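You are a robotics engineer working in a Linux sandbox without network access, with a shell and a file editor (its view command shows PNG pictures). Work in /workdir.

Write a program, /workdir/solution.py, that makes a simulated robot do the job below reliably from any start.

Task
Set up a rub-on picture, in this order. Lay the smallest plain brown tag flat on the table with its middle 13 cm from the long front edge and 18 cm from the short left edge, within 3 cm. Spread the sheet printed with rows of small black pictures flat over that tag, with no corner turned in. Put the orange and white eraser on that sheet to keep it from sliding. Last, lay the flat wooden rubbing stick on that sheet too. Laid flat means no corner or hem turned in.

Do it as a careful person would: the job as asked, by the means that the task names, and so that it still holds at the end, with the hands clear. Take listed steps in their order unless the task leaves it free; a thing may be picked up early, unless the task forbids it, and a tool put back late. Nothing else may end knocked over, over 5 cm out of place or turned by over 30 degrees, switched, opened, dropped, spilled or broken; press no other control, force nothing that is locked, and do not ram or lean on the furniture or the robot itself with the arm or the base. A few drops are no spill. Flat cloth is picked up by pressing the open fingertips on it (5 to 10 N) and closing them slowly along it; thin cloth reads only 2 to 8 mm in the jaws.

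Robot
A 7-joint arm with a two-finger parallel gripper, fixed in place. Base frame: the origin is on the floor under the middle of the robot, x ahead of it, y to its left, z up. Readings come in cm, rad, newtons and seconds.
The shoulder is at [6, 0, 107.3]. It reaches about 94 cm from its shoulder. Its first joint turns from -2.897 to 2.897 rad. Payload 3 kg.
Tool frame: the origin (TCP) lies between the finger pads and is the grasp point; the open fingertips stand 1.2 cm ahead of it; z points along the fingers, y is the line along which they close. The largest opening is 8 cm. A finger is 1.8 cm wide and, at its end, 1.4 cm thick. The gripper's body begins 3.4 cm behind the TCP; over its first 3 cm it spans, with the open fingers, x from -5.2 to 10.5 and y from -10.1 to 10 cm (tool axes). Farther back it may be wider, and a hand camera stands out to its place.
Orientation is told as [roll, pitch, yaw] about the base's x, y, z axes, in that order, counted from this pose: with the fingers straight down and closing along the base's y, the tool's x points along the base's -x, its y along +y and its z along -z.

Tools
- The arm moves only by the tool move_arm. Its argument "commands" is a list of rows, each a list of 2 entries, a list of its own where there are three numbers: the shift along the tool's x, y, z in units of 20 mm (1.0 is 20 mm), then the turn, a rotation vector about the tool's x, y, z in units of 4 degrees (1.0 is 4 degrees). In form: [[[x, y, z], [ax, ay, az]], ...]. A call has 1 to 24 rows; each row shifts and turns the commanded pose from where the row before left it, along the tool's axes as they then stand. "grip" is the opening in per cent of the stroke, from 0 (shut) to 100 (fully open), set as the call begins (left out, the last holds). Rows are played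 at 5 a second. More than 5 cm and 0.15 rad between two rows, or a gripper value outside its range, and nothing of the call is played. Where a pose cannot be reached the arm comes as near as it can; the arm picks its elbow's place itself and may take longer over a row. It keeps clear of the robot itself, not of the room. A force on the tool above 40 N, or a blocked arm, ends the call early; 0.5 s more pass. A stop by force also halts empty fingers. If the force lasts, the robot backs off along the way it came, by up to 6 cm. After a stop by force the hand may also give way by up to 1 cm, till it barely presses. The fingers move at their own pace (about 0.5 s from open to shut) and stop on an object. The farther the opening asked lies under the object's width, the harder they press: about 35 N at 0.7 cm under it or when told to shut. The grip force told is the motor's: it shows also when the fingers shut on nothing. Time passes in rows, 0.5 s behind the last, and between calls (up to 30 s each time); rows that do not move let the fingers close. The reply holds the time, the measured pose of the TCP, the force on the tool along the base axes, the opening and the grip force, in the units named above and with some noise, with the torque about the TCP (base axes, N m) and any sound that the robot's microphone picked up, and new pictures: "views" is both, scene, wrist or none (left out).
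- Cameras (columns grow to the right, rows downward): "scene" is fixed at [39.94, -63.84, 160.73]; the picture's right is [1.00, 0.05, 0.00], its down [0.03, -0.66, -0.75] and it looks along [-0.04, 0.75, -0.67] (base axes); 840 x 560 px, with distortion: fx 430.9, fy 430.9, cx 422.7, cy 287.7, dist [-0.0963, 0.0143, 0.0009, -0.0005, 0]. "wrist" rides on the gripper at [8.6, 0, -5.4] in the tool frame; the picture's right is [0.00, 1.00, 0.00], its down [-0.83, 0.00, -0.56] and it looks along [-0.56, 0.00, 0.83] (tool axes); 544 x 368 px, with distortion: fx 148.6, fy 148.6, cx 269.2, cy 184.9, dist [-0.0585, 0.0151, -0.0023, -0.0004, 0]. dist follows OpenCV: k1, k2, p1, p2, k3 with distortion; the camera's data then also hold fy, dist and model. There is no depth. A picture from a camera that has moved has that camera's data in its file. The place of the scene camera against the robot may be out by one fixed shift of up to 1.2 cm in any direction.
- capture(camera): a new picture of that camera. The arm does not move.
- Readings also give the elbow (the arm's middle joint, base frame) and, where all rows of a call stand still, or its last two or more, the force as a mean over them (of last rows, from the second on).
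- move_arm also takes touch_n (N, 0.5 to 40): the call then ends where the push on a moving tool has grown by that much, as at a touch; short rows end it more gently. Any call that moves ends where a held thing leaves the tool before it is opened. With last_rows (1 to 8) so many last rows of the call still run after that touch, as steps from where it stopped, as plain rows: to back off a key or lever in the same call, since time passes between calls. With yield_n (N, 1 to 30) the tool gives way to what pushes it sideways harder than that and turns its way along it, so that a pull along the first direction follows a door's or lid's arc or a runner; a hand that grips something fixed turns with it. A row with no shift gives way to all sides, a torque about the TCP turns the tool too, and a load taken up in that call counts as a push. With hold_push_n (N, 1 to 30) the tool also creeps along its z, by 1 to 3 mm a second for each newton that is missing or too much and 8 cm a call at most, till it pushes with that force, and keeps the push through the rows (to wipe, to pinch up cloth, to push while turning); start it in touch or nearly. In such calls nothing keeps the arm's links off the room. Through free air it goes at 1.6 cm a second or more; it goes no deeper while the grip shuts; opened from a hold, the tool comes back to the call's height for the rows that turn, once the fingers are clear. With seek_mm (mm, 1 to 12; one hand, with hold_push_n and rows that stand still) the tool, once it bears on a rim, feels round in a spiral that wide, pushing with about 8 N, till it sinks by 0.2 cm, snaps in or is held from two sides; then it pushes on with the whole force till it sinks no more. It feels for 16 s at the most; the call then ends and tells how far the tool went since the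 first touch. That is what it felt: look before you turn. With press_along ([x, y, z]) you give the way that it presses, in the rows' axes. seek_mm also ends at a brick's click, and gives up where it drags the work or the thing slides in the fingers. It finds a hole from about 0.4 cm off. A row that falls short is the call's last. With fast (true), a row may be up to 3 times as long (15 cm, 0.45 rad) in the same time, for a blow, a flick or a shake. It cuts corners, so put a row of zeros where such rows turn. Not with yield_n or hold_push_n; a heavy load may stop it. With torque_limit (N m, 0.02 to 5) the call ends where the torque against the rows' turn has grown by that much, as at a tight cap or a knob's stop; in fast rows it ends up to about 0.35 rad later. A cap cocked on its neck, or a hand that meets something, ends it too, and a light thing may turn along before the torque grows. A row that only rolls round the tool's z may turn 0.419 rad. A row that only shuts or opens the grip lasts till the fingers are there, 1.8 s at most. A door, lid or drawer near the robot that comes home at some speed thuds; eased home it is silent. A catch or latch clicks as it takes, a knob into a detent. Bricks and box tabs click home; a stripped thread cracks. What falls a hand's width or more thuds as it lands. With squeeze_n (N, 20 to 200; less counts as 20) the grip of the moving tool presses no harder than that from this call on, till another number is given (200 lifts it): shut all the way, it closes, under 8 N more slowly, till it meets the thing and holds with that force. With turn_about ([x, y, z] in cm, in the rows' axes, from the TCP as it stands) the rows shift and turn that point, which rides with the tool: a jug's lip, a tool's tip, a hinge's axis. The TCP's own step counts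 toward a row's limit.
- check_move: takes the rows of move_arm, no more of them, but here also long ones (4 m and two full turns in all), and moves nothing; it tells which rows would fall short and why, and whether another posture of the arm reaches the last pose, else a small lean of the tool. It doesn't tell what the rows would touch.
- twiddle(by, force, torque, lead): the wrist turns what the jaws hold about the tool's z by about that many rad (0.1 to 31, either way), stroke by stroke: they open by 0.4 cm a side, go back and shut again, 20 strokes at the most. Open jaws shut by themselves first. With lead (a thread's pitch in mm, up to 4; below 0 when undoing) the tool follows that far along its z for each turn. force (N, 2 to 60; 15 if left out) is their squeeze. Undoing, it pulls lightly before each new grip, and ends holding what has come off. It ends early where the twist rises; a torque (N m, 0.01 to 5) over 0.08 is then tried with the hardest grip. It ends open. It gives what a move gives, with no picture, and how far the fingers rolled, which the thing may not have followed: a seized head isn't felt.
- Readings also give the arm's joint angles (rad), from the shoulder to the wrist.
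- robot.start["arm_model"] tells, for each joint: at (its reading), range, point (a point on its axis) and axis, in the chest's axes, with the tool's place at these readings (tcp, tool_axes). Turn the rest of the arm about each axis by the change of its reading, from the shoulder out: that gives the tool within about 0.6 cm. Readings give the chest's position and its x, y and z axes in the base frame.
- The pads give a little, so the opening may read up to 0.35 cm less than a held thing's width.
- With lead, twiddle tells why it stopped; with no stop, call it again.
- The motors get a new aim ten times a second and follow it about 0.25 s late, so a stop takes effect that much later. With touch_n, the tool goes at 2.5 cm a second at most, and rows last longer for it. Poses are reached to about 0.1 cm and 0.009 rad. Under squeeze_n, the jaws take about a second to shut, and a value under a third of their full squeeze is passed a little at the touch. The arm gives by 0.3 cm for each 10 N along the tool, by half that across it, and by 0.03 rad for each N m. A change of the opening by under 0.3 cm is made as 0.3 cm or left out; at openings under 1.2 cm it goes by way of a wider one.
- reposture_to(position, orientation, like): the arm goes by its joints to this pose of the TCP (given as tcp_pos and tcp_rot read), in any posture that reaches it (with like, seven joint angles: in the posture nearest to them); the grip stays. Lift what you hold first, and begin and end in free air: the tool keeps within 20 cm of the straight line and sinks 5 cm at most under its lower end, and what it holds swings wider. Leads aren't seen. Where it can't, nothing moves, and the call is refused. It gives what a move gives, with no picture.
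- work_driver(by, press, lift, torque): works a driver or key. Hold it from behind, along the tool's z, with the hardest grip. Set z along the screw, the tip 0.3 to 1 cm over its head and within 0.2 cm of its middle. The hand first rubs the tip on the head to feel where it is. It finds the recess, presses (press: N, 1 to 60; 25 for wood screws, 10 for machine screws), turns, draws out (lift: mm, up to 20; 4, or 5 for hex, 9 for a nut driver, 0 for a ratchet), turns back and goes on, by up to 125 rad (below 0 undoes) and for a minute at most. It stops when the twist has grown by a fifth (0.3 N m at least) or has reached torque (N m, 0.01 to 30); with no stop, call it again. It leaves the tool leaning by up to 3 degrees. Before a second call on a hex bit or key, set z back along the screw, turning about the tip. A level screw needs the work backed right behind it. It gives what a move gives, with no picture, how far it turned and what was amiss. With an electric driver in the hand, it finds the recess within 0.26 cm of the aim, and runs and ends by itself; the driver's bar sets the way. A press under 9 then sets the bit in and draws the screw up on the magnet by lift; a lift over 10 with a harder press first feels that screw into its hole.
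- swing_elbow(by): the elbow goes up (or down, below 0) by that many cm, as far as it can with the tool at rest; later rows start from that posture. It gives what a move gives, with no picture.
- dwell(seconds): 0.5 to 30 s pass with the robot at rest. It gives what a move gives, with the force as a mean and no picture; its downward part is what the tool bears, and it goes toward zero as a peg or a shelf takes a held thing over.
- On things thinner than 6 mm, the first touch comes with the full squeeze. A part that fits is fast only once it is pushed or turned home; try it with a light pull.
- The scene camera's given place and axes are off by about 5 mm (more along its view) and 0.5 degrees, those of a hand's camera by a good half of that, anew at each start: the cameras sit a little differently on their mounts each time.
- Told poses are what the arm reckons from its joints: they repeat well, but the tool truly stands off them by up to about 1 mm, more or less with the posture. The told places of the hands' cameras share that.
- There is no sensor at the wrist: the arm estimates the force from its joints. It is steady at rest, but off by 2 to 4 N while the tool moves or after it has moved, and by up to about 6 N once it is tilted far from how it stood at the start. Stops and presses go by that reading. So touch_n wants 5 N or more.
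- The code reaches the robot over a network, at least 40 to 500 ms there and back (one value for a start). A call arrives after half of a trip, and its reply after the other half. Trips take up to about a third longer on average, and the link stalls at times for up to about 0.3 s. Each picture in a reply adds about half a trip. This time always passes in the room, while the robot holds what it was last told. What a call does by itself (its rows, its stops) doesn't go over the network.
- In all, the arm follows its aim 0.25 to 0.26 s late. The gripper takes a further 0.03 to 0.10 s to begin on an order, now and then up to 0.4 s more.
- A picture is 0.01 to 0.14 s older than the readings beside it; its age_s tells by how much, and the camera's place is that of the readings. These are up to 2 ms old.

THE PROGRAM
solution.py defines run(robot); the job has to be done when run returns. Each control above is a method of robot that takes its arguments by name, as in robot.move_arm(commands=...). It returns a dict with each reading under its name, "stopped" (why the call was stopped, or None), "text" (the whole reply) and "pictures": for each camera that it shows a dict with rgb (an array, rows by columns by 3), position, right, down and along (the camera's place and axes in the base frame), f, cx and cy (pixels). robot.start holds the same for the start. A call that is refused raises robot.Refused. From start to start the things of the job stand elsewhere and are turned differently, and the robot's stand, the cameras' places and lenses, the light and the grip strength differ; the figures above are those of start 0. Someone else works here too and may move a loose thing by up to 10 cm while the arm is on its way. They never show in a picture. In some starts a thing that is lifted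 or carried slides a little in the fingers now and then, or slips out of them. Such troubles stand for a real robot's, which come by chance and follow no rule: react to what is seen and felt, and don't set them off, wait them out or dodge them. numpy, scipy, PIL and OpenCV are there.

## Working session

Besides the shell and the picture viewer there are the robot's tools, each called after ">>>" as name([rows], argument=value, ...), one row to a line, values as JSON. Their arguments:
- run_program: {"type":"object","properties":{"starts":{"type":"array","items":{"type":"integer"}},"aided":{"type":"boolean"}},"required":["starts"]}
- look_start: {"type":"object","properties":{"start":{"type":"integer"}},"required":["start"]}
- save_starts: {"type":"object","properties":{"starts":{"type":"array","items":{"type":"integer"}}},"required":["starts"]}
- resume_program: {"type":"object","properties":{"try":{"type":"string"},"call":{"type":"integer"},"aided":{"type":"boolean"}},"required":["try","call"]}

Start 0 reads:
time: 0.0
tcp_pos: [-0.6, 38.37, 118.92]
tcp_rot: [0.0, 0.0, 0.0]
force: [0.0, 0.0, 0.0]
wrist_torque: [0.0, 0.0, 0.0]
gripper_width: 8.01
finger_force: 0.1
joint angles: [1.141, -0.616, 0.461, 2.288, 0.264, 1.424, 1.487]
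elbow: [-2.39, -9.61, 137.4]
chest position: [0.02, 0.0, 107.31]
chest axes: [[1.0, 0.0004, 0.0], [-0.0004, 1.0, 0.0], [0.0, 0.0, 1.0]]
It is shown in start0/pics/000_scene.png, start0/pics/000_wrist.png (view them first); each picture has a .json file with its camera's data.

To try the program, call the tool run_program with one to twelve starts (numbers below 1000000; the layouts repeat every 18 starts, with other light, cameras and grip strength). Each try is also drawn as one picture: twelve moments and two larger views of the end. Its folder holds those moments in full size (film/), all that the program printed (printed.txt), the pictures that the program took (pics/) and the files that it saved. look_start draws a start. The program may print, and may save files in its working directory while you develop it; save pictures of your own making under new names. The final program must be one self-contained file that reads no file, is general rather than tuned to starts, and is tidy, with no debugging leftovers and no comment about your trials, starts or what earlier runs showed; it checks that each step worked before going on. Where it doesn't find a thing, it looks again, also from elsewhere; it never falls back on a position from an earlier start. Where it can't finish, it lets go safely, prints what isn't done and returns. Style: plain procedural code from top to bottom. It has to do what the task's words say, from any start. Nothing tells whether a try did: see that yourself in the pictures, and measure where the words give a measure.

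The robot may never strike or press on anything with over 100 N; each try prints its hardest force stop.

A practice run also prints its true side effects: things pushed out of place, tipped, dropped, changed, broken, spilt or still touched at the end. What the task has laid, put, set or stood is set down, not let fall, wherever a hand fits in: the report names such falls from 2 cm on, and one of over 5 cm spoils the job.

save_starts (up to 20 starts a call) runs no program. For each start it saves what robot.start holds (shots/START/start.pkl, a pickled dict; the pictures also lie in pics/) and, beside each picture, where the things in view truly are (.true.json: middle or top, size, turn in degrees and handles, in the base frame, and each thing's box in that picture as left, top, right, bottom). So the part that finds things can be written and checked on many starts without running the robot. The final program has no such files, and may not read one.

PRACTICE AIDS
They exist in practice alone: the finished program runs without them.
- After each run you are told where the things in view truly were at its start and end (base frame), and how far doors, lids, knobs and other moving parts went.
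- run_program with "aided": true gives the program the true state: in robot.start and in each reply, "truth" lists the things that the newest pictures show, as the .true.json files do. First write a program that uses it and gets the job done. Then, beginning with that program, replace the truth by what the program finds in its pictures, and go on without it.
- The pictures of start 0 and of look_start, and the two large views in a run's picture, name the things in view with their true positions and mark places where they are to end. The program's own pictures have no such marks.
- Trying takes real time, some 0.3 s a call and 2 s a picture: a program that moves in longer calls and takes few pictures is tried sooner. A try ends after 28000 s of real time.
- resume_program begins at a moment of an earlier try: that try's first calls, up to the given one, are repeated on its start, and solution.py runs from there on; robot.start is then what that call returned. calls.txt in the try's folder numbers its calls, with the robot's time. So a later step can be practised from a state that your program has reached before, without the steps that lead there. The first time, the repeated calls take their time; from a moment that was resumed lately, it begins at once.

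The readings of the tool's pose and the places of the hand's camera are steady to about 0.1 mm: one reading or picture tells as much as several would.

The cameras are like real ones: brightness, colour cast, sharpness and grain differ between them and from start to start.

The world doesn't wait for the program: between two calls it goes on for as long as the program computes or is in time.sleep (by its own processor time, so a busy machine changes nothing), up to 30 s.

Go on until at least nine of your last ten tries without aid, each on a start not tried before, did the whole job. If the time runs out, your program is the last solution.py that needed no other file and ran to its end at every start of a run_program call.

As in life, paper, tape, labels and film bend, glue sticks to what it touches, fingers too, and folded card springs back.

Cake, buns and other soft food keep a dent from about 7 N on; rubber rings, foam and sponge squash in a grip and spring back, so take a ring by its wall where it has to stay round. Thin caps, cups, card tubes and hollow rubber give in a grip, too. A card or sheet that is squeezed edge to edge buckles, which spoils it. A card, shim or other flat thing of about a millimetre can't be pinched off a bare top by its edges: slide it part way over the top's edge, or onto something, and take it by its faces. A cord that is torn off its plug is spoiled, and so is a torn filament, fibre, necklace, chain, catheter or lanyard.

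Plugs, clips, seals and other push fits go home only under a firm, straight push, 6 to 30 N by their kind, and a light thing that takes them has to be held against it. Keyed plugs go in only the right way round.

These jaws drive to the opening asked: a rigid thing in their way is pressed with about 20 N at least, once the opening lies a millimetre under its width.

```bash
cd /workdir; ls -laR . | head -50; cat start0/pics/*.json; nproc; free -g; python3 -c "import cv2, scipy, numpy; print(cv2.__version__, scipy.__version__, numpy.__version__)"
```

```text
.:
total 16
drwxr-xr-x  4 agent agent 4096 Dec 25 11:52 .
drwxr-xr-x 22 root  root  4096 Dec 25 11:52 ..
drwxr-xr-x  2 agent agent 4096 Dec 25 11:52 pics
drwxr-xr-x  3 agent agent 4096 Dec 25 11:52 start0

./pics:
total 8
drwxr-xr-x 2 agent agent 4096 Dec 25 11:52 .
drwxr-xr-x 4 agent agent 4096 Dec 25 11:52 ..

./start0:
total 12
drwxr-xr-x 3 agent agent 4096 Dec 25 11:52 .
drwxr-xr-x 4 agent agent 4096 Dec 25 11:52 ..
drwxr-xr-x 2 agent agent 4096 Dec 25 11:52 pics

./start0/pics:
total 892
drwxr-xr-x 2 agent agent   4096 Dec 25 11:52 .
drwxr-xr-x 3 agent agent   4096 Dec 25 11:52 ..
-rw-r--r-- 1 agent agent    275 Jan  1  1970 000_scene.json
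-rw-r--r-- 1 agent agent 659314 Jan  1  1970 000_scene.png
-rw-r--r-- 1 agent agent    271 Jan  1  1970 000_wrist.json
-rw-r--r-- 1 agent agent 236857 Jan  1  1970 000_wrist.png
{"position": [39.94, -63.84, 160.73], "right": [0.9987, 0.0512, 0.0], "down": [0.0341, -0.6643, -0.7467], "along": [-0.0382, 0.7457, -0.6652], "f": 430.9, "cx": 422.7, "cy": 287.7, "fy": 430.9, "dist": [-0.0963, 0.0143, 0.0009, -0.0005, 0], "model": "radial", "age_s": 0.023}{"position": [-9.19, 38.4, 124.35], "right": [-0.0017, 1.0, 0.001], "down": [0.8265, 0.0009, 0.5629], "along": [0.5629, 0.0017, -0.8265], "f": 148.6, "cx": 269.2, "cy": 184.9, "fy": 148.6, "dist": [-0.0585, 0.0151, -0.0023, -0.0004, 0], "model": "radial", "age_s": 0.025}2
               total        used        free      shared  buff/cache   available
Mem:               3           0           3           0           0           3
Swap:              0           0           0
4.12.0 1.16.1 2.3.5
```

View /workdir/start0/pics/000_scene.png

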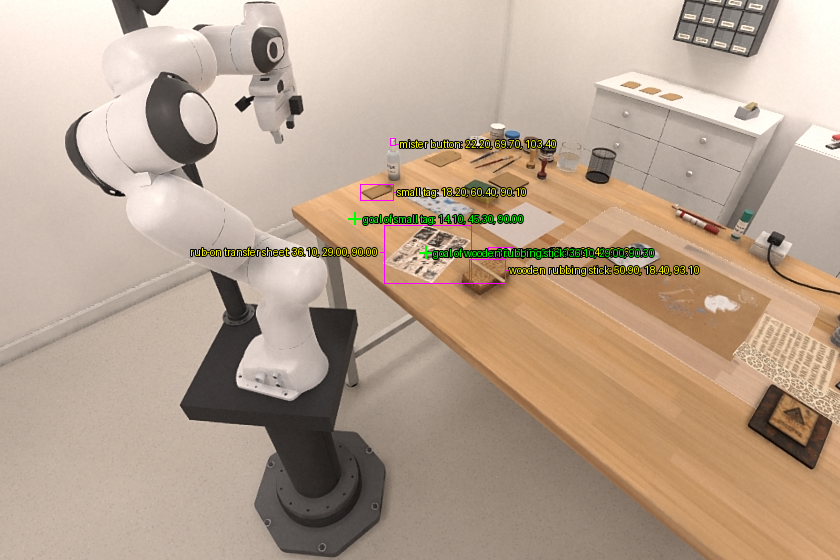

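View /workdir/start0/pics/000_wrist.png

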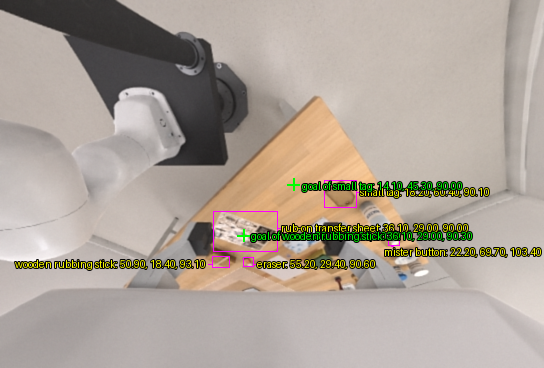

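>>> save_starts(starts=[0,1,2,3,4,5,6,7,8,9,10,11,12,13,14,15,16,17])

```text
shots/0: start.pkl, pics/000_scene.true.json, pics/000_wrist.true.json
shots/1: start.pkl, pics/000_scene.true.json, pics/000_wrist.true.json
shots/2: start.pkl, pics/000_scene.true.json, pics/000_wrist.true.json
shots/3: start.pkl, pics/000_scene.true.json, pics/000_wrist.true.json
shots/4: start.pkl, pics/000_scene.true.json, pics/000_wrist.true.json
shots/5: start.pkl, pics/000_scene.true.json, pics/000_wrist.true.json
shots/6: start.pkl, pics/000_scene.true.json, pics/000_wrist.true.json
shots/7: start.pkl, pics/000_scene.true.json, pics/000_wrist.true.json
shots/8: start.pkl, pics/000_scene.true.json, pics/000_wrist.true.json
shots/9: start.pkl, pics/000_scene.true.json, pics/000_wrist.true.json
shots/10: start.pkl, pics/000_scene.true.json, pics/000_wrist.true.json
shots/11: start.pkl, pics/000_scene.true.json, pics/000_wrist.true.json
shots/12: start.pkl, pics/000_scene.true.json, pics/000_wrist.true.json
shots/13: start.pkl, pics/000_scene.true.json, pics/000_wrist.true.json
shots/14: start.pkl, pics/000_scene.true.json, pics/000_wrist.true.json
shots/15: start.pkl, pics/000_scene.true.json, pics/000_wrist.true.json
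shots/16: start.pkl, pics/000_scene.true.json, pics/000_wrist.true.json
shots/17: start.pkl, pics/000_scene.true.json, pics/000_wrist.true.json
```

```bash
cd /workdir; ls -R shots/0; cat shots/0/pics/000_scene.true.json; echo; cat shots/0/pics/000_wrist.true.json; python3 -c "
import pickle
s=pickle.load(open('shots/0/start.pkl','rb'))
for k,v in s.items():
    if k=='pictures':
        for c,p in v.items():
            print(c,{a:(b if a!='rgb' else b.shape) for a,b in p.items()})
    else: print(k,':',v)
"
```

```text
shots/0:
pics
start.pkl

shots/0/pics:
000_scene.json
000_scene.png
000_scene.true.json
000_wrist.json
000_wrist.png
000_wrist.true.json
{"time_s": 0.0, "things": [{"name": "small tag", "centre": [18.2, 60.4, 90.1], "size": [6.0, 10.0, 0.3], "yaw": -45.0, "tilt": 0, "foot_top_z": [90.0, 90.3], "box": [360, 184, 393, 200]}, {"name": "near left table corner", "top": [14.1, 45.3, 90.0], "size": [30.0, 22.0], "yaw": -45.0}, {"name": "rub-on transfer sheet", "centre": [36.1, 29.0, 90.0], "corners": [[47.5, 34.8, 90.0], [34.4, 41.7, 90.1], [24.6, 23.2, 90.1], [37.7, 16.3, 90.0]], "top_z": 90.1, "own_corners": [[24.6, 23.2, 90.1], [37.7, 16.3, 90.0], [47.5, 34.8, 90.0], [34.4, 41.7, 90.1]], "lies_open": 1.0, "box": [384, 225, 471, 283]}, {"name": "eraser", "centre": [55.2, 29.4, 90.6], "size": [6.2, 2.2, 1.2], "yaw": 17.0, "tilt": 0, "foot_top_z": [90.0, 91.2], "box": [488, 247, 513, 257]}, {"name": "wooden rubbing stick", "centre": [50.9, 18.4, 93.1], "size": [11.4, 1.0, 0.2], "yaw": -45.0, "tilt": 0, "foot_top_z": [93.0, 93.2], "box": [469, 259, 505, 283]}, {"name": "mister button", "centre": [22.2, 69.7, 103.4], "handles": [[22.2, 69.7, 104.1]], "moves": "slides", "axis": [0.0, 0.0, -1.0], "now": -0.0, "shut_open": [0.0, 0.7], "box": [390, 138, 395, 145]}]}
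{"time_s": 0.0, "things": [{"name": "small tag", "centre": [18.2, 60.4, 90.1], "size": [6.0, 10.0, 0.3], "yaw": -45.0, "tilt": 0, "foot_top_z": [90.0, 90.3], "box": [324, 180, 356, 207]}, {"name": "near left table corner", "top": [14.1, 45.3, 90.0], "size": [30.0, 22.0], "yaw": -45.0}, {"name": "rub-on transfer sheet", "centre": [36.1, 29.0, 90.0], "corners": [[47.5, 34.8, 90.0], [34.4, 41.7, 90.1], [24.6, 23.2, 90.1], [37.7, 16.3, 90.0]], "top_z": 90.1, "own_corners": [[24.6, 23.2, 90.1], [37.7, 16.3, 90.0], [47.5, 34.8, 90.0], [34.4, 41.7, 90.1]], "lies_open": 1.0, "box": [213, 211, 277, 251]}, {"name": "eraser", "centre": [55.2, 29.4, 90.6], "size": [6.2, 2.2, 1.2], "yaw": 17.0, "tilt": 0, "foot_top_z": [90.0, 91.2], "box": [243, 257, 253, 266]}, {"name": "wooden rubbing stick", "centre": [50.9, 18.4, 93.1], "size": [11.4, 1.0, 0.2], "yaw": -45.0, "tilt": 0, "foot_top_z": [93.0, 93.2], "box": [212, 256, 229, 267]}, {"name": "mister button", "centre": [22.2, 69.7, 103.4], "handles": [[22.2, 69.7, 104.1]], "moves": "slides", "axis": [0.0, 0.0, -1.0], "now": -0.0, "shut_open": [0.0, 0.7], "box": [388, 236, 399, 245]}]}stopped : None
text : time: 0.0
tcp_pos: [-0.6, 38.37, 118.92]
tcp_rot: [0.0, 0.0, 0.0]
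force: [0.0, 0.0, 0.0]
wrist_torque: [0.0, 0.0, 0.0]
gripper_width: 8.01
finger_force: 0.1
joint angles: [1.141, -0.616, 0.461, 2.288, 0.264, 1.424, 1.487]
elbow: [-2.39, -9.61, 137.4]
chest position: [0.02, 0.0, 107.31]
chest axes: [[1.0, 0.0004, 0.0], [-0.0004, 1.0, 0.0], [0.0, 0.0, 1.0]]
time : 0.0
tcp_pos : [-0.6, 38.37, 118.92]
tcp_rot : [0.0, 0.0, 0.0]
force : [0.0, 0.0, 0.0]
wrist_torque : [0.0, 0.0, 0.0]
gripper_width : 8.01
finger_force : 0.1
joint angles : [1.141, -0.616, 0.461, 2.288, 0.264, 1.424, 1.487]
elbow : [-2.39, -9.61, 137.4]
chest position : [0.02, 0.0, 107.31]
chest axes : [[1.0, 0.0004, 0.0], [-0.0004, 1.0, 0.0], [0.0, 0.0, 1.0]]
scene {'position': array([ 39.94, -63.84, 160.73]), 'right': array([0.9987, 0.0512, 0.    ]), 'down': array([ 0.0341, -0.6643, -0.7467]), 'along': array([-0.0382,  0.7457, -0.6652]), 'f': 430.9, 'cx': 422.7, 'cy': 287.7, 'fy': 430.9, 'dist': array([-0.0963,  0.0143,  0.0009, -0.0005,  0.    ]), 'model': 'radial', 'age_s': 0.023, 'rgb': (560, 840, 3)}
wrist {'position': array([ -9.19,  38.4 , 124.35]), 'right': array([-0.0017,  1.    ,  0.001 ]), 'down': array([0.8265, 0.0009, 0.5629]), 'along': array([ 0.5629,  0.0017, -0.8265]), 'f': 148.6, 'cx': 269.2, 'cy': 184.9, 'fy': 148.6, 'dist': array([-0.0585,  0.0151, -0.0023, -0.0004,  0.    ]), 'model': 'radial', 'age_s': 0.025, 'rgb': (368, 544, 3)}
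arm_model : {'at': [1.14197, -0.61645, 0.46094, 2.28813, 0.26302, 1.42349, 1.48702], 'range': [[-2.86234, 2.86234], [-1.72788, 1.72788], [-2.86234, 2.86234], [0.10472, 3.03687], [-2.86234, 2.86234], [-0.57596, 3.12414], [-3.64774, 2.07694]], 'point': [[6.0, 0.0, 0.0], [6.0, 0.0, 0.0], [-1.6, -16.61, 25.78], [-2.43, -9.6, 30.06], [-1.31, 29.59, 32.32], [-1.31, 29.59, 32.32], [-0.58, 38.37, 21.63]], 'axis': [[0.0, 0.0, 1.0], [-0.9094, 0.4159, 0.0], [-0.2404, -0.5257, 0.816], [-0.9655, 0.0424, -0.2571], [0.0823, 0.9858, -0.1462], [-0.9965, 0.0832, 0.0001], [-0.0001, 0.0006, -1.0]], 'slides': [False, False, False, False, False, False, False], 'tcp': [-0.58, 38.37, 11.63], 'tool_axes': [[-1.0, -0.0004, 0.0001], [-0.0004, 1.0, 0.0006], [-0.0001, 0.0006, -1.0]]}
```

```bash
cd /workdir; python3 -c "
import pickle,json
for i in range(18):
    s=pickle.load(open(f'shots/{i}/start.pkl','rb'))
    t=json.load(open(f'shots/{i}/pics/000_scene.true.json'))
    p=s['pictures']['scene']
    print('---',i,s['tcp_pos'],s['tcp_rot'],s['joint angles'],s['chest position'],'cam',p['position'],p['along'],p['f'], s['pictures']['wrist']['f'], s['pictures']['wrist']['rgb'].shape, p['rgb'].shape)
    for th in t['things']:
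        print('   ',th['name'],{k:v for k,v in th.items() if k in('centre','top','size','yaw','own_corners','foot_top_z','tilt','lies_open')})
"
```

```text
--- 0 [-0.6, 38.37, 118.92] [0.0, 0.0, 0.0] [1.141, -0.616, 0.461, 2.288, 0.264, 1.424, 1.487] [0.02, 0.0, 107.31] cam [ 39.94 -63.84 160.73] [-0.0382  0.7457 -0.6652] 430.9 148.6 (368, 544, 3) (560, 840, 3)
    small tag {'centre': [18.2, 60.4, 90.1], 'size': [6.0, 10.0, 0.3], 'yaw': -45.0, 'tilt': 0, 'foot_top_z': [90.0, 90.3]}
    near left table corner {'top': [14.1, 45.3, 90.0], 'size': [30.0, 22.0], 'yaw': -45.0}
    rub-on transfer sheet {'centre': [36.1, 29.0, 90.0], 'own_corners': [[24.6, 23.2, 90.1], [37.7, 16.3, 90.0], [47.5, 34.8, 90.0], [34.4, 41.7, 90.1]], 'lies_open': 1.0}
    eraser {'centre': [55.2, 29.4, 90.6], 'size': [6.2, 2.2, 1.2], 'yaw': 17.0, 'tilt': 0, 'foot_top_z': [90.0, 91.2]}
    wooden rubbing stick {'centre': [50.9, 18.4, 93.1], 'size': [11.4, 1.0, 0.2], 'yaw': -45.0, 'tilt': 0, 'foot_top_z': [93.0, 93.2]}
    mister button {'centre': [22.2, 69.7, 103.4]}
--- 1 [16.1, 45.13, 115.06] [0.0, 0.0, 0.002] [1.321, -0.305, 0.026, 2.194, 0.009, 1.253, 1.342] [0.01, -0.0, 107.3] cam [ 39.84  64.44 144.32] [-0.1045 -0.3599 -0.9271] 440.8 148.6 (368, 544, 3) (560, 840, 3)
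    small tag {'centre': [35.3, 69.9, 90.1], 'size': [6.0, 10.0, 0.3], 'yaw': -45.0, 'tilt': 0, 'foot_top_z': [90.0, 90.3]}
    near left table corner {'top': [14.1, 45.3, 90.0], 'size': [30.0, 22.0], 'yaw': -45.0}
    rub-on transfer sheet {'centre': [36.1, 29.0, 90.0], 'own_corners': [[24.6, 23.2, 90.1], [37.7, 16.3, 90.0], [47.5, 34.8, 90.0], [34.4, 41.7, 90.1]], 'lies_open': 1.0}
    eraser {'centre': [51.9, 44.5, 90.6], 'size': [6.2, 2.2, 1.2], 'yaw': -72.0, 'tilt': 0, 'foot_top_z': [90.0, 91.2]}
    wooden rubbing stick {'centre': [50.9, 18.4, 93.1], 'size': [11.4, 1.0, 0.2], 'yaw': -45.0, 'tilt': 0, 'foot_top_z': [93.0, 93.2]}
    mister button {'centre': [22.2, 69.7, 103.4]}
    water mister {'centre': [22.2, 69.7, 96.0], 'size': [4.4, 4.4, 12.0], 'yaw': -45.0, 'tilt': 0, 'foot_top_z': [90.0, 102.0]}
    cotton rag {'centre': [38.1, 53.6, 90.1], 'own_corners': [[27.3, 56.7, 90.1], [42.2, 43.5, 90.1], [42.6, 43.7, 90.3], [27.6, 56.6, 90.3]], 'lies_open': 0.53}
    sponge {'centre': [51.2, 59.8, 91.6]}
--- 2 [25.53, 41.28, 115.7] [0.002, 0.0, 0.003] [1.21, -0.326, -0.072, 2.196, -0.024, 1.271, 1.147] [0.01, 0.0, 107.31] cam [ 21.93 -48.56 145.17] [-0.0472  0.9232 -0.3814] 453.1 148.6 (368, 544, 3) (560, 840, 3)
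    small tag {'centre': [17.5, 67.5, 90.1], 'size': [6.0, 10.0, 0.3], 'yaw': -45.0, 'tilt': 0, 'foot_top_z': [90.0, 90.3]}
    near left table corner {'top': [14.1, 52.3, 90.0], 'size': [30.0, 22.0], 'yaw': -45.0}
    rub-on transfer sheet {'centre': [36.0, 36.1, 90.0], 'own_corners': [[24.6, 30.3, 90.1], [37.7, 23.3, 90.0], [47.5, 41.9, 90.0], [34.4, 48.8, 90.1]], 'lies_open': 1.0}
    eraser {'centre': [49.3, 48.4, 90.6], 'size': [6.2, 2.2, 1.2], 'yaw': 5.0, 'tilt': 0, 'foot_top_z': [90.0, 91.2]}
    wooden rubbing stick {'centre': [50.9, 25.5, 93.1], 'size': [11.4, 1.0, 0.2], 'yaw': -45.0, 'tilt': 0, 'foot_top_z': [93.0, 93.2]}
    cotton rag {'centre': [38.1, 60.7, 90.1], 'own_corners': [[27.3, 63.8, 90.1], [42.2, 50.6, 90.1], [42.6, 50.8, 90.3], [27.6, 63.7, 90.3]], 'lies_open': 0.53}
    mister button {'centre': [22.2, 76.7, 103.4]}
    sanding block {'centre': [50.9, 25.5, 91.5], 'size': [11.0, 6.2, 3.0], 'yaw': 45.0, 'tilt': 0, 'foot_top_z': [90.0, 93.0]}
    water mister {'centre': [22.2, 76.7, 96.0], 'size': [4.4, 4.4, 12.0], 'yaw': -45.0, 'tilt': 0, 'foot_top_z': [90.0, 102.0]}
    sponge {'centre': [51.2, 66.8, 91.6]}
--- 3 [33.03, 35.63, 115.03] [0.0, 0.0, -0.002] [0.883, -0.353, 0.035, 2.238, 0.012, 1.255, 0.913] [0.01, -0.0, 107.31] cam [ 40.31 -48.78 144.84] [ 0.1986  0.7843 -0.5877] 415.0 148.6 (368, 544, 3) (560, 840, 3)
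    small tag {'centre': [41.2, 81.1, 90.1], 'size': [6.0, 10.0, 0.3], 'yaw': -45.0, 'tilt': 0, 'foot_top_z': [90.0, 90.3]}
    near left table corner {'top': [14.1, 52.3, 90.0], 'size': [30.0, 22.0], 'yaw': -45.0}
    rub-on transfer sheet {'centre': [36.1, 36.1, 90.0], 'own_corners': [[24.6, 30.3, 90.1], [37.7, 23.3, 90.0], [47.5, 41.9, 90.0], [34.5, 48.8, 90.1]], 'lies_open': 1.0}
    eraser {'centre': [52.9, 54.6, 90.6], 'size': [6.2, 2.2, 1.2], 'yaw': -176.0, 'tilt': 0, 'foot_top_z': [90.0, 91.2]}
    wooden rubbing stick {'centre': [50.9, 25.5, 93.1], 'size': [11.4, 1.0, 0.2], 'yaw': -45.0, 'tilt': 0, 'foot_top_z': [93.0, 93.2]}
    sanding block {'centre': [50.9, 25.5, 91.5], 'size': [11.0, 6.2, 3.0], 'yaw': 45.0, 'tilt': 0, 'foot_top_z': [90.0, 93.0]}
    cotton rag {'centre': [38.1, 60.7, 90.1], 'own_corners': [[27.3, 63.7, 90.1], [42.2, 50.5, 90.1], [42.6, 50.8, 90.3], [27.6, 63.7, 90.3]], 'lies_open': 0.53}
    white backing paper {'centre': [63.3, 51.7, 90.0], 'own_corners': [[50.6, 49.7, 90.0], [60.9, 39.1, 90.0], [76.0, 53.8, 90.0], [65.6, 64.4, 90.0]], 'lies_open': 1.0}
    sponge {'centre': [51.3, 66.8, 91.6]}
    mister button {'centre': [22.3, 76.7, 103.4]}
--- 4 [30.85, 42.4, 115.74] [0.0, 0.0, 0.0] [1.038, -0.216, 0.002, 2.089, 0.0, 1.271, 1.04] [0.0, -0.0, 107.31] cam [ 40.65 -64.14 160.64] [ 0.4165  0.5557 -0.7195] 436.5 148.6 (368, 544, 3) (560, 840, 3)
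    small tag {'centre': [41.0, 76.0, 90.1], 'size': [6.0, 10.0, 0.3], 'yaw': -45.0, 'tilt': 0, 'foot_top_z': [90.0, 90.3]}
    near left table corner {'top': [21.2, 52.3, 90.0], 'size': [30.0, 22.0], 'yaw': -45.0}
    rub-on transfer sheet {'centre': [43.1, 36.1, 90.0], 'own_corners': [[31.7, 30.3, 90.1], [44.7, 23.3, 90.0], [54.6, 41.9, 90.0], [41.5, 48.8, 90.1]], 'lies_open': 1.0}
    eraser {'centre': [41.4, 54.0, 90.6], 'size': [6.2, 2.2, 1.2], 'yaw': -49.0, 'tilt': 0, 'foot_top_z': [90.0, 91.2]}
    wooden rubbing stick {'centre': [58.0, 25.5, 93.1], 'size': [11.4, 1.0, 0.2], 'yaw': -45.0, 'tilt': 0, 'foot_top_z': [93.0, 93.2]}
    cotton rag {'centre': [45.1, 60.7, 90.1], 'own_corners': [[34.4, 63.8, 90.1], [49.3, 50.6, 90.1], [49.7, 50.8, 90.3], [34.7, 63.7, 90.3]], 'lies_open': 0.53}
    mister button {'centre': [29.3, 76.7, 103.4]}
    water mister {'centre': [29.3, 76.7, 96.0], 'size': [4.4, 4.4, 12.0], 'yaw': -45.0, 'tilt': 0, 'foot_top_z': [90.0, 102.0]}
    sanding block {'centre': [58.0, 25.5, 91.5], 'size': [11.0, 6.2, 3.0], 'yaw': 45.0, 'tilt': 0, 'foot_top_z': [90.0, 93.0]}
    sponge {'centre': [58.3, 66.8, 91.6]}
--- 5 [39.89, -1.99, 121.13] [0.002, 0.0, -0.002] [-0.009, -0.693, -0.037, 2.349, -0.021, 1.485, -0.033] [-0.0, -0.01, 107.31] cam [ 22.47  63.8  144.89] [ 0.2993 -0.7709 -0.5623] 457.1 148.6 (368, 544, 3) (560, 840, 3)
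    small tag {'centre': [88.3, 29.4, 90.1], 'size': [6.0, 10.0, 0.3], 'yaw': -90.0, 'tilt': 0, 'foot_top_z': [90.0, 90.3]}
    near left table corner {'top': [52.0, 27.0, 90.0], 'size': [30.0, 22.0], 'yaw': -90.0}
    rub-on transfer sheet {'centre': [56.0, 0.0, 90.0], 'own_corners': [[43.8, 4.0, 90.1], [48.1, -10.2, 90.0], [68.2, -4.0, 90.0], [63.9, 10.1, 90.1]], 'lies_open': 1.0}
    eraser {'centre': [75.4, -0.2, 90.6], 'size': [6.2, 2.2, 1.2], 'yaw': -8.0, 'tilt': 0, 'foot_top_z': [90.0, 91.2]}
    wooden rubbing stick {'centre': [59.0, -18.0, 93.1], 'size': [11.4, 1.0, 0.2], 'yaw': -90.0, 'tilt': 0, 'foot_top_z': [93.0, 93.2]}
    sanding block {'centre': [59.0, -18.0, 91.5], 'size': [11.0, 6.2, 3.0], 'yaw': 0.0, 'tilt': 0, 'foot_top_z': [90.0, 93.0]}
--- 6 [38.5, 17.23, 119.61] [0.002, -0.002, 0.0] [0.391, -0.609, 0.073, 2.33, 0.044, 1.417, 0.445] [0.0, -0.02, 107.3] cam [ 22.17  49.5  144.29] [ 0.1089 -0.3193 -0.9414] 347.4 148.6 (368, 544, 3) (560, 840, 3)
    small tag {'centre': [32.9, 69.8, 90.1], 'size': [6.0, 10.0, 0.3], 'yaw': -45.0, 'tilt': 0, 'foot_top_z': [90.0, 90.3]}
    near left table corner {'top': [21.2, 52.3, 90.0], 'size': [30.0, 22.0], 'yaw': -45.0}
    rub-on transfer sheet {'centre': [43.1, 36.1, 90.0], 'own_corners': [[31.7, 30.3, 90.1], [44.7, 23.3, 90.0], [54.6, 41.9, 90.0], [41.5, 48.8, 90.1]], 'lies_open': 1.0}
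    eraser {'centre': [65.0, 41.6, 90.6], 'size': [6.2, 2.2, 1.2], 'yaw': -164.0, 'tilt': 0, 'foot_top_z': [90.0, 91.2]}
    wooden rubbing stick {'centre': [58.0, 25.5, 93.1], 'size': [11.4, 1.0, 0.2], 'yaw': -45.0, 'tilt': 0, 'foot_top_z': [93.0, 93.2]}
    sanding block {'centre': [58.0, 25.5, 91.5], 'size': [11.0, 6.2, 3.0], 'yaw': 45.0, 'tilt': 0, 'foot_top_z': [90.0, 93.0]}
--- 7 [4.58, 51.26, 118.65] [0.0, 0.002, 0.0] [0.93, -0.194, 0.611, 1.948, 0.115, 1.354, 1.508] [-0.01, 0.0, 107.3] cam [ 40.07 -63.47 161.49] [ 0.0419  0.9835 -0.1759] 385.4 148.6 (368, 544, 3) (560, 840, 3)
    small tag {'centre': [38.9, 79.8, 90.1], 'size': [6.0, 10.0, 0.3], 'yaw': -45.0, 'tilt': 0, 'foot_top_z': [90.0, 90.3]}
    near left table corner {'top': [14.1, 52.3, 90.0], 'size': [30.0, 22.0], 'yaw': -45.0}
    rub-on transfer sheet {'centre': [36.0, 36.1, 90.0], 'own_corners': [[24.6, 30.3, 90.1], [37.7, 23.3, 90.0], [47.5, 41.9, 90.0], [34.4, 48.8, 90.1]], 'lies_open': 1.0}
    eraser {'centre': [29.5, 48.0, 90.6], 'size': [6.2, 2.2, 1.2], 'yaw': 64.0, 'tilt': 0, 'foot_top_z': [90.0, 91.2]}
    wooden rubbing stick {'centre': [50.9, 25.5, 93.1], 'size': [11.4, 1.0, 0.2], 'yaw': -45.0, 'tilt': 0, 'foot_top_z': [93.0, 93.2]}
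    mister button {'centre': [22.2, 76.7, 103.4]}
    water mister {'centre': [22.2, 76.7, 96.0], 'size': [4.4, 4.4, 12.0], 'yaw': -45.0, 'tilt': 0, 'foot_top_z': [90.0, 102.0]}
    cotton rag {'centre': [38.1, 60.7, 90.1], 'own_corners': [[27.3, 63.8, 90.1], [42.2, 50.6, 90.1], [42.6, 50.8, 90.3], [27.6, 63.7, 90.3]], 'lies_open': 0.53}
--- 8 [18.04, 40.6, 117.69] [0.0, 0.0, 0.0] [1.236, -0.431, 0.038, 2.241, 0.017, 1.332, 1.269] [0.01, -0.0, 107.3] cam [ 39.35 -63.91 144.86] [-0.4152  0.7024 -0.5781] 458.0 148.6 (368, 544, 3) (560, 840, 3)
    small tag {'centre': [23.5, 66.5, 90.1], 'size': [6.0, 10.0, 0.3], 'yaw': -45.0, 'tilt': 0, 'foot_top_z': [90.0, 90.3]}
    near left table corner {'top': [14.1, 52.3, 90.0], 'size': [30.0, 22.0], 'yaw': -45.0}
    rub-on transfer sheet {'centre': [36.1, 36.1, 90.0], 'own_corners': [[24.6, 30.3, 90.1], [37.7, 23.3, 90.0], [47.5, 41.9, 90.0], [34.5, 48.8, 90.1]], 'lies_open': 1.0}
    eraser {'centre': [61.4, 62.5, 90.6], 'size': [6.2, 2.2, 1.2], 'yaw': 163.0, 'tilt': 0, 'foot_top_z': [90.0, 91.2]}
    wooden rubbing stick {'centre': [50.9, 25.5, 93.1], 'size': [11.4, 1.0, 0.2], 'yaw': -45.0, 'tilt': 0, 'foot_top_z': [93.0, 93.2]}
    mister button {'centre': [22.3, 76.7, 103.4]}
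    cotton rag {'centre': [38.1, 60.7, 90.1], 'own_corners': [[27.3, 63.7, 90.1], [42.2, 50.5, 90.1], [42.6, 50.8, 90.3], [27.6, 63.7, 90.3]], 'lies_open': 0.53}
    water mister {'centre': [22.3, 76.7, 96.0], 'size': [4.4, 4.4, 12.0], 'yaw': -45.0, 'tilt': 0, 'foot_top_z': [90.0, 102.0]}
    sanding block {'centre': [50.9, 25.5, 91.5], 'size': [11.0, 6.2, 3.0], 'yaw': 45.0, 'tilt': 0, 'foot_top_z': [90.0, 93.0]}
--- 9 [40.84, 9.89, 122.35] [0.0, 0.0, 0.0] [0.15, -0.618, 0.093, 2.265, 0.054, 1.494, 0.22] [-0.01, 0.01, 107.29] cam [ 22.39  49.72 160.28] [ 0.2516 -0.1801 -0.9509] 388.0 148.6 (368, 544, 3) (560, 840, 3)
    small tag {'centre': [36.4, 73.2, 90.1], 'size': [6.0, 10.0, 0.3], 'yaw': -45.0, 'tilt': 0, 'foot_top_z': [90.0, 90.3]}
    near left table corner {'top': [14.1, 45.3, 90.0], 'size': [30.0, 22.0], 'yaw': -45.0}
    rub-on transfer sheet {'centre': [36.1, 29.0, 90.0], 'own_corners': [[24.6, 23.2, 90.1], [37.7, 16.2, 90.0], [47.5, 34.8, 90.0], [34.5, 41.7, 90.1]], 'lies_open': 1.0}
    eraser {'centre': [54.6, 47.9, 90.6], 'size': [6.2, 2.2, 1.2], 'yaw': -127.0, 'tilt': 1, 'foot_top_z': [90.0, 91.2]}
    wooden rubbing stick {'centre': [50.9, 18.4, 93.1], 'size': [11.4, 1.0, 0.2], 'yaw': -45.0, 'tilt': 0, 'foot_top_z': [93.0, 93.2]}
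    sanding block {'centre': [50.9, 18.4, 91.5], 'size': [11.0, 6.2, 3.0], 'yaw': 45.0, 'tilt': 0, 'foot_top_z': [90.0, 93.0]}
--- 10 [10.04, 49.26, 113.08] [-0.002, 0.0, 0.0] [1.229, -0.206, 0.243, 2.138, 0.052, 1.204, 1.447] [-0.0, 0.0, 107.3] cam [ 40.72 -63.7  161.32] [ 0.4589  0.8417 -0.2845] 427.3 148.6 (368, 544, 3) (560, 840, 3)
    small tag {'centre': [21.3, 61.9, 90.1], 'size': [6.0, 10.0, 0.3], 'yaw': -45.0, 'tilt': 0, 'foot_top_z': [90.0, 90.3]}
    near left table corner {'top': [14.1, 52.3, 90.0], 'size': [30.0, 22.0], 'yaw': -45.0}
    rub-on transfer sheet {'centre': [36.1, 36.1, 90.0], 'own_corners': [[24.6, 30.3, 90.1], [37.7, 23.3, 90.0], [47.5, 41.9, 90.0], [34.5, 48.8, 90.1]], 'lies_open': 1.0}
    eraser {'centre': [28.6, 54.6, 90.6], 'size': [6.2, 2.2, 1.2], 'yaw': 71.0, 'tilt': 0, 'foot_top_z': [90.0, 91.2]}
    wooden rubbing stick {'centre': [50.9, 25.5, 93.1], 'size': [11.4, 1.0, 0.2], 'yaw': -45.0, 'tilt': 0, 'foot_top_z': [93.0, 93.2]}
    mister button {'centre': [22.3, 76.7, 103.4]}
    water mister {'centre': [22.3, 76.7, 96.0], 'size': [4.4, 4.4, 12.0], 'yaw': -45.0, 'tilt': 0, 'foot_top_z': [90.0, 102.0]}
    cotton rag {'centre': [38.1, 60.7, 90.1], 'own_corners': [[27.3, 63.7, 90.1], [42.2, 50.5, 90.1], [42.6, 50.8, 90.3], [27.6, 63.7, 90.3]], 'lies_open': 0.53}
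--- 11 [-5.27, 48.23, 120.55] [0.0, 0.0, 0.002] [0.918, -0.305, 0.764, 1.953, 0.213, 1.417, 1.625] [0.01, 0.0, 107.31] cam [ 40.26 -63.47 161.62] [ 0.1638  0.9826 -0.0873] 398.2 148.6 (368, 544, 3) (560, 840, 3)
    small tag {'centre': [38.9, 82.1, 90.1], 'size': [6.0, 10.0, 0.3], 'yaw': -45.0, 'tilt': 0, 'foot_top_z': [90.0, 90.3]}
    near left table corner {'top': [17.7, 55.9, 90.0], 'size': [30.0, 22.0], 'yaw': -45.0}
    rub-on transfer sheet {'centre': [39.6, 39.6, 90.0], 'own_corners': [[28.1, 33.8, 90.1], [41.2, 26.9, 90.0], [51.0, 45.4, 90.0], [38.0, 52.4, 90.1]], 'lies_open': 1.0}
    eraser {'centre': [67.3, 43.9, 90.6], 'size': [6.2, 2.2, 1.2], 'yaw': 121.0, 'tilt': 0, 'foot_top_z': [90.0, 91.2]}
    wooden rubbing stick {'centre': [54.4, 29.0, 93.1], 'size': [11.4, 1.0, 0.2], 'yaw': -45.0, 'tilt': 0, 'foot_top_z': [93.0, 93.2]}
--- 12 [40.5, 26.67, 121.53] [-0.002, -0.002, 0.0] [0.634, -0.391, 0.021, 2.108, 0.007, 1.424, 0.651] [-0.0, -0.0, 107.31] cam [  5.57  64.41 160.44] [ 0.3677 -0.3825 -0.8476] 384.4 148.6 (368, 544, 3) (560, 840, 3)
    small tag {'centre': [33.9, 76.5, 90.1], 'size': [6.0, 10.0, 0.3], 'yaw': -45.0, 'tilt': 0, 'foot_top_z': [90.0, 90.3]}
    near left table corner {'top': [17.7, 55.9, 90.0], 'size': [30.0, 22.0], 'yaw': -45.0}
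    rub-on transfer sheet {'centre': [39.6, 39.6, 90.0], 'own_corners': [[28.1, 33.8, 90.1], [41.2, 26.9, 90.0], [51.1, 45.4, 90.0], [38.0, 52.3, 90.1]], 'lies_open': 1.0}
    eraser {'centre': [60.1, 38.0, 90.6], 'size': [6.2, 2.2, 1.2], 'yaw': -110.0, 'tilt': 0, 'foot_top_z': [90.0, 91.2]}
    wooden rubbing stick {'centre': [54.4, 29.0, 93.1], 'size': [11.4, 1.0, 0.2], 'yaw': -45.0, 'tilt': 0, 'foot_top_z': [93.0, 93.2]}
    sanding block {'centre': [54.4, 29.0, 91.5], 'size': [11.0, 6.2, 3.0], 'yaw': 45.0, 'tilt': 0, 'foot_top_z': [90.0, 93.0]}
--- 13 [45.17, 21.2, 119.49] [0.0, 0.0, 0.0] [0.442, -0.363, 0.045, 2.135, 0.016, 1.37, 0.48] [0.01, -0.01, 107.3] cam [ 22.34  64.34 160.39] [ 0.2168 -0.4255 -0.8786] 471.2 148.6 (368, 544, 3) (560, 840, 3)
    small tag {'centre': [18.2, 61.0, 90.1], 'size': [6.0, 10.0, 0.3], 'yaw': -45.0, 'tilt': 0, 'foot_top_z': [90.0, 90.3]}
    near left table corner {'top': [14.1, 45.3, 90.0], 'size': [30.0, 22.0], 'yaw': -45.0}
    rub-on transfer sheet {'centre': [36.1, 29.0, 90.0], 'own_corners': [[24.6, 23.2, 90.1], [37.7, 16.2, 90.0], [47.5, 34.8, 90.0], [34.5, 41.7, 90.1]], 'lies_open': 1.0}
    eraser {'centre': [66.0, 34.9, 90.6], 'size': [6.2, 2.2, 1.2], 'yaw': 129.0, 'tilt': 0, 'foot_top_z': [90.0, 91.2]}
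    wooden rubbing stick {'centre': [50.9, 18.4, 93.1], 'size': [11.4, 1.0, 0.2], 'yaw': -45.0, 'tilt': 0, 'foot_top_z': [93.0, 93.2]}
    sanding block {'centre': [50.9, 18.4, 91.5], 'size': [11.0, 6.2, 3.0], 'yaw': 45.0, 'tilt': 0, 'foot_top_z': [90.0, 93.0]}
    white backing paper {'centre': [63.3, 44.7, 90.0], 'own_corners': [[50.6, 42.6, 90.0], [60.9, 32.0, 90.0], [76.0, 46.7, 90.0], [65.6, 57.3, 90.0]], 'lies_open': 1.0}
    cotton rag {'centre': [38.1, 53.6, 90.1], 'own_corners': [[27.3, 56.7, 90.1], [42.2, 43.5, 90.1], [42.6, 43.7, 90.3], [27.6, 56.6, 90.3]], 'lies_open': 0.53}
--- 14 [8.74, 43.06, 122.39] [0.002, 0.002, 0.002] [1.203, -0.417, 0.244, 2.094, 0.101, 1.452, 1.414] [0.01, 0.01, 107.3] cam [ 40.31 -48.55 161.28] [ 0.2036  0.9302 -0.3055] 488.3 148.6 (368, 544, 3) (560, 840, 3)
    small tag {'centre': [31.5, 83.7, 90.1], 'size': [6.0, 10.0, 0.3], 'yaw': -45.0, 'tilt': 0, 'foot_top_z': [90.0, 90.3]}
    near left table corner {'top': [14.1, 59.4, 90.0], 'size': [30.0, 22.0], 'yaw': -45.0}
    rub-on transfer sheet {'centre': [36.0, 43.1, 90.0], 'own_corners': [[24.6, 37.3, 90.1], [37.7, 30.4, 90.0], [47.5, 49.0, 90.0], [34.4, 55.9, 90.1]], 'lies_open': 1.0}
    eraser {'centre': [56.7, 41.3, 90.6], 'size': [6.2, 2.2, 1.2], 'yaw': -162.0, 'tilt': 0, 'foot_top_z': [90.0, 91.2]}
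    wooden rubbing stick {'centre': [50.9, 32.5, 93.1], 'size': [11.4, 1.0, 0.2], 'yaw': -45.0, 'tilt': 0, 'foot_top_z': [93.0, 93.2]}
--- 15 [39.3, 29.14, 118.18] [0.0, 0.0, 0.0] [0.688, -0.372, 0.026, 2.176, 0.01, 1.339, 0.71] [0.01, 0.01, 107.29] cam [  6.13 -64.06 161.24] [ 0.7267  0.6016 -0.3316] 418.3 148.6 (368, 544, 3) (560, 840, 3)
    small tag {'centre': [82.4, 28.9, 90.1], 'size': [6.0, 10.0, 0.3], 'yaw': -90.0, 'tilt': 0, 'foot_top_z': [90.0, 90.3]}
    near left table corner {'top': [47.0, 27.0, 90.0], 'size': [30.0, 22.0], 'yaw': -90.0}
    rub-on transfer sheet {'centre': [51.0, 0.0, 90.0], 'own_corners': [[38.8, 4.0, 90.1], [43.1, -10.2, 90.0], [63.2, -4.0, 90.0], [58.9, 10.1, 90.1]], 'lies_open': 1.0}
    eraser {'centre': [66.8, -12.5, 90.6], 'size': [6.2, 2.2, 1.2], 'yaw': -149.0, 'tilt': 0, 'foot_top_z': [90.0, 91.2]}
    wooden rubbing stick {'centre': [54.0, -18.0, 93.1], 'size': [11.4, 1.0, 0.2], 'yaw': -90.0, 'tilt': 0, 'foot_top_z': [93.0, 93.2]}
    mister button {'centre': [70.0, 38.5, 103.4]}
    water mister {'centre': [70.0, 38.5, 96.0], 'size': [4.4, 4.4, 12.0], 'yaw': -90.0, 'tilt': 0, 'foot_top_z': [90.0, 102.0]}
    cotton rag {'centre': [69.8, 16.0, 90.1], 'own_corners': [[64.4, 25.7, 90.1], [65.6, 5.9, 90.1], [66.1, 5.8, 90.3], [64.6, 25.5, 90.3]], 'lies_open': 0.53}
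--- 16 [39.39, 16.84, 118.55] [0.0, 0.0, 0.0] [0.398, -0.588, 0.054, 2.342, 0.031, 1.388, 0.438] [0.01, -0.01, 107.29] cam [ 22.31 -48.62 145.12] [ 0.1986  0.8882 -0.4143] 453.4 148.6 (368, 544, 3) (560, 840, 3)
    small tag {'centre': [42.1, 85.1, 90.1], 'size': [6.0, 10.0, 0.3], 'yaw': -45.0, 'tilt': 0, 'foot_top_z': [90.0, 90.3]}
    near left table corner {'top': [14.1, 52.3, 90.0], 'size': [30.0, 22.0], 'yaw': -45.0}
    rub-on transfer sheet {'centre': [36.1, 36.1, 90.0], 'own_corners': [[24.6, 30.3, 90.1], [37.7, 23.3, 90.0], [47.5, 41.9, 90.0], [34.5, 48.8, 90.1]], 'lies_open': 1.0}
    eraser {'centre': [28.6, 52.4, 90.6], 'size': [6.2, 2.2, 1.2], 'yaw': 75.0, 'tilt': 0, 'foot_top_z': [90.0, 91.2]}
    wooden rubbing stick {'centre': [50.9, 25.5, 93.1], 'size': [11.4, 1.0, 0.2], 'yaw': -45.0, 'tilt': 0, 'foot_top_z': [93.0, 93.2]}
    sanding block {'centre': [50.9, 25.5, 91.5], 'size': [11.0, 6.2, 3.0], 'yaw': 45.0, 'tilt': 0, 'foot_top_z': [90.0, 93.0]}
--- 17 [-7.48, 47.96, 114.78] [0.002, 0.0, 0.002] [0.948, -0.295, 0.808, 2.086, 0.222, 1.269, 1.665] [-0.02, 0.0, 107.31] cam [ 39.42 -48.63 161.32] [-0.3721  0.8826 -0.2872] 406.3 148.6 (368, 544, 3) (560, 840, 3)
    small tag {'centre': [31.8, 83.5, 90.1], 'size': [6.0, 10.0, 0.3], 'yaw': -45.0, 'tilt': 0, 'foot_top_z': [90.0, 90.3]}
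    near left table corner {'top': [14.1, 59.4, 90.0], 'size': [30.0, 22.0], 'yaw': -45.0}
    rub-on transfer sheet {'centre': [36.0, 43.1, 90.0], 'own_corners': [[24.6, 37.3, 90.1], [37.7, 30.4, 90.0], [47.5, 49.0, 90.0], [34.4, 55.9, 90.1]], 'lies_open': 1.0}
    eraser {'centre': [54.3, 47.3, 90.6], 'size': [6.2, 2.2, 1.2], 'yaw': 101.0, 'tilt': 0, 'foot_top_z': [90.0, 91.2]}
    wooden rubbing stick {'centre': [50.9, 32.5, 93.1], 'size': [11.4, 1.0, 0.2], 'yaw': -45.0, 'tilt': 0, 'foot_top_z': [93.0, 93.2]}
```

View /workdir/shots/0/pics/000_scene.png

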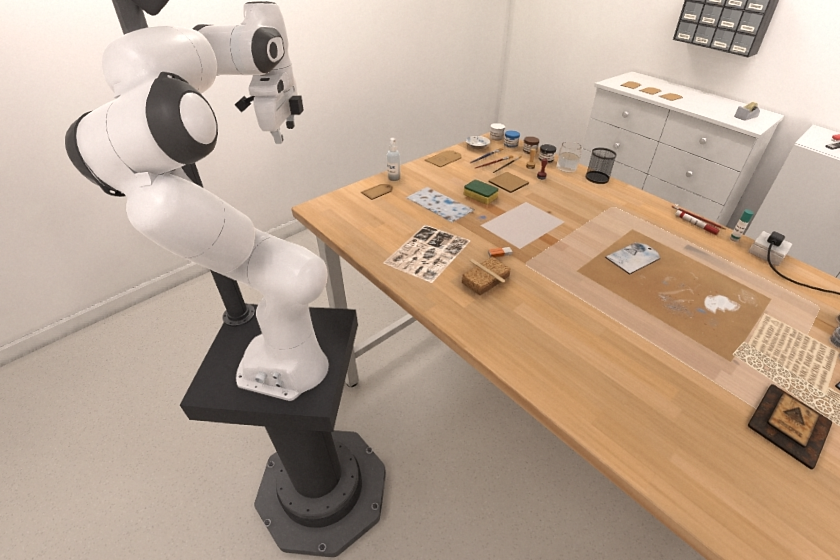

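```bash
cd /workdir; mkdir -p dev; cat > dev/montage.py <<'E'
import sys,cv2,numpy as np
def montage(files,cols,out,scale=1.0):
    ims=[cv2.imread(f) if isinstance(f,str) else f for f in files]
    h=max(i.shape[0] for i in ims);w=max(i.shape[1] for i in ims)
    rows=(len(ims)+cols-1)//cols
    M=np.zeros((rows*h,cols*w,3),np.uint8)
    for k,i in enumerate(ims):
        M[(k//cols)*h:(k//cols)*h+i.shape[0],(k%cols)*w:(k%cols)*w+i.shape[1]]=i
    if scale!=1: M=cv2.resize(M,None,fx=scale,fy=scale,interpolation=cv2.INTER_AREA if scale<1 else cv2.INTER_CUBIC)
    cv2.imwrite(out,M)
if __name__=='__main__':
    montage(sys.argv[4:],int(sys.argv[2]),sys.argv[1],float(sys.argv[3]))
E
python3 dev/montage.py dev/m1.png 2 1 shots/{1,2,3,4,5,6}/pics/000_scene.png
python3 dev/montage.py dev/m2.png 3 0.75 shots/{7,8,9,10,11,12,13,14,15,16,17}/pics/000_scene.png
python3 dev/montage.py dev/m3.png 3 1 shots/{1,2,3,4,5,6,9,12,15}/pics/000_wrist.png
```

```text
(no output)
```

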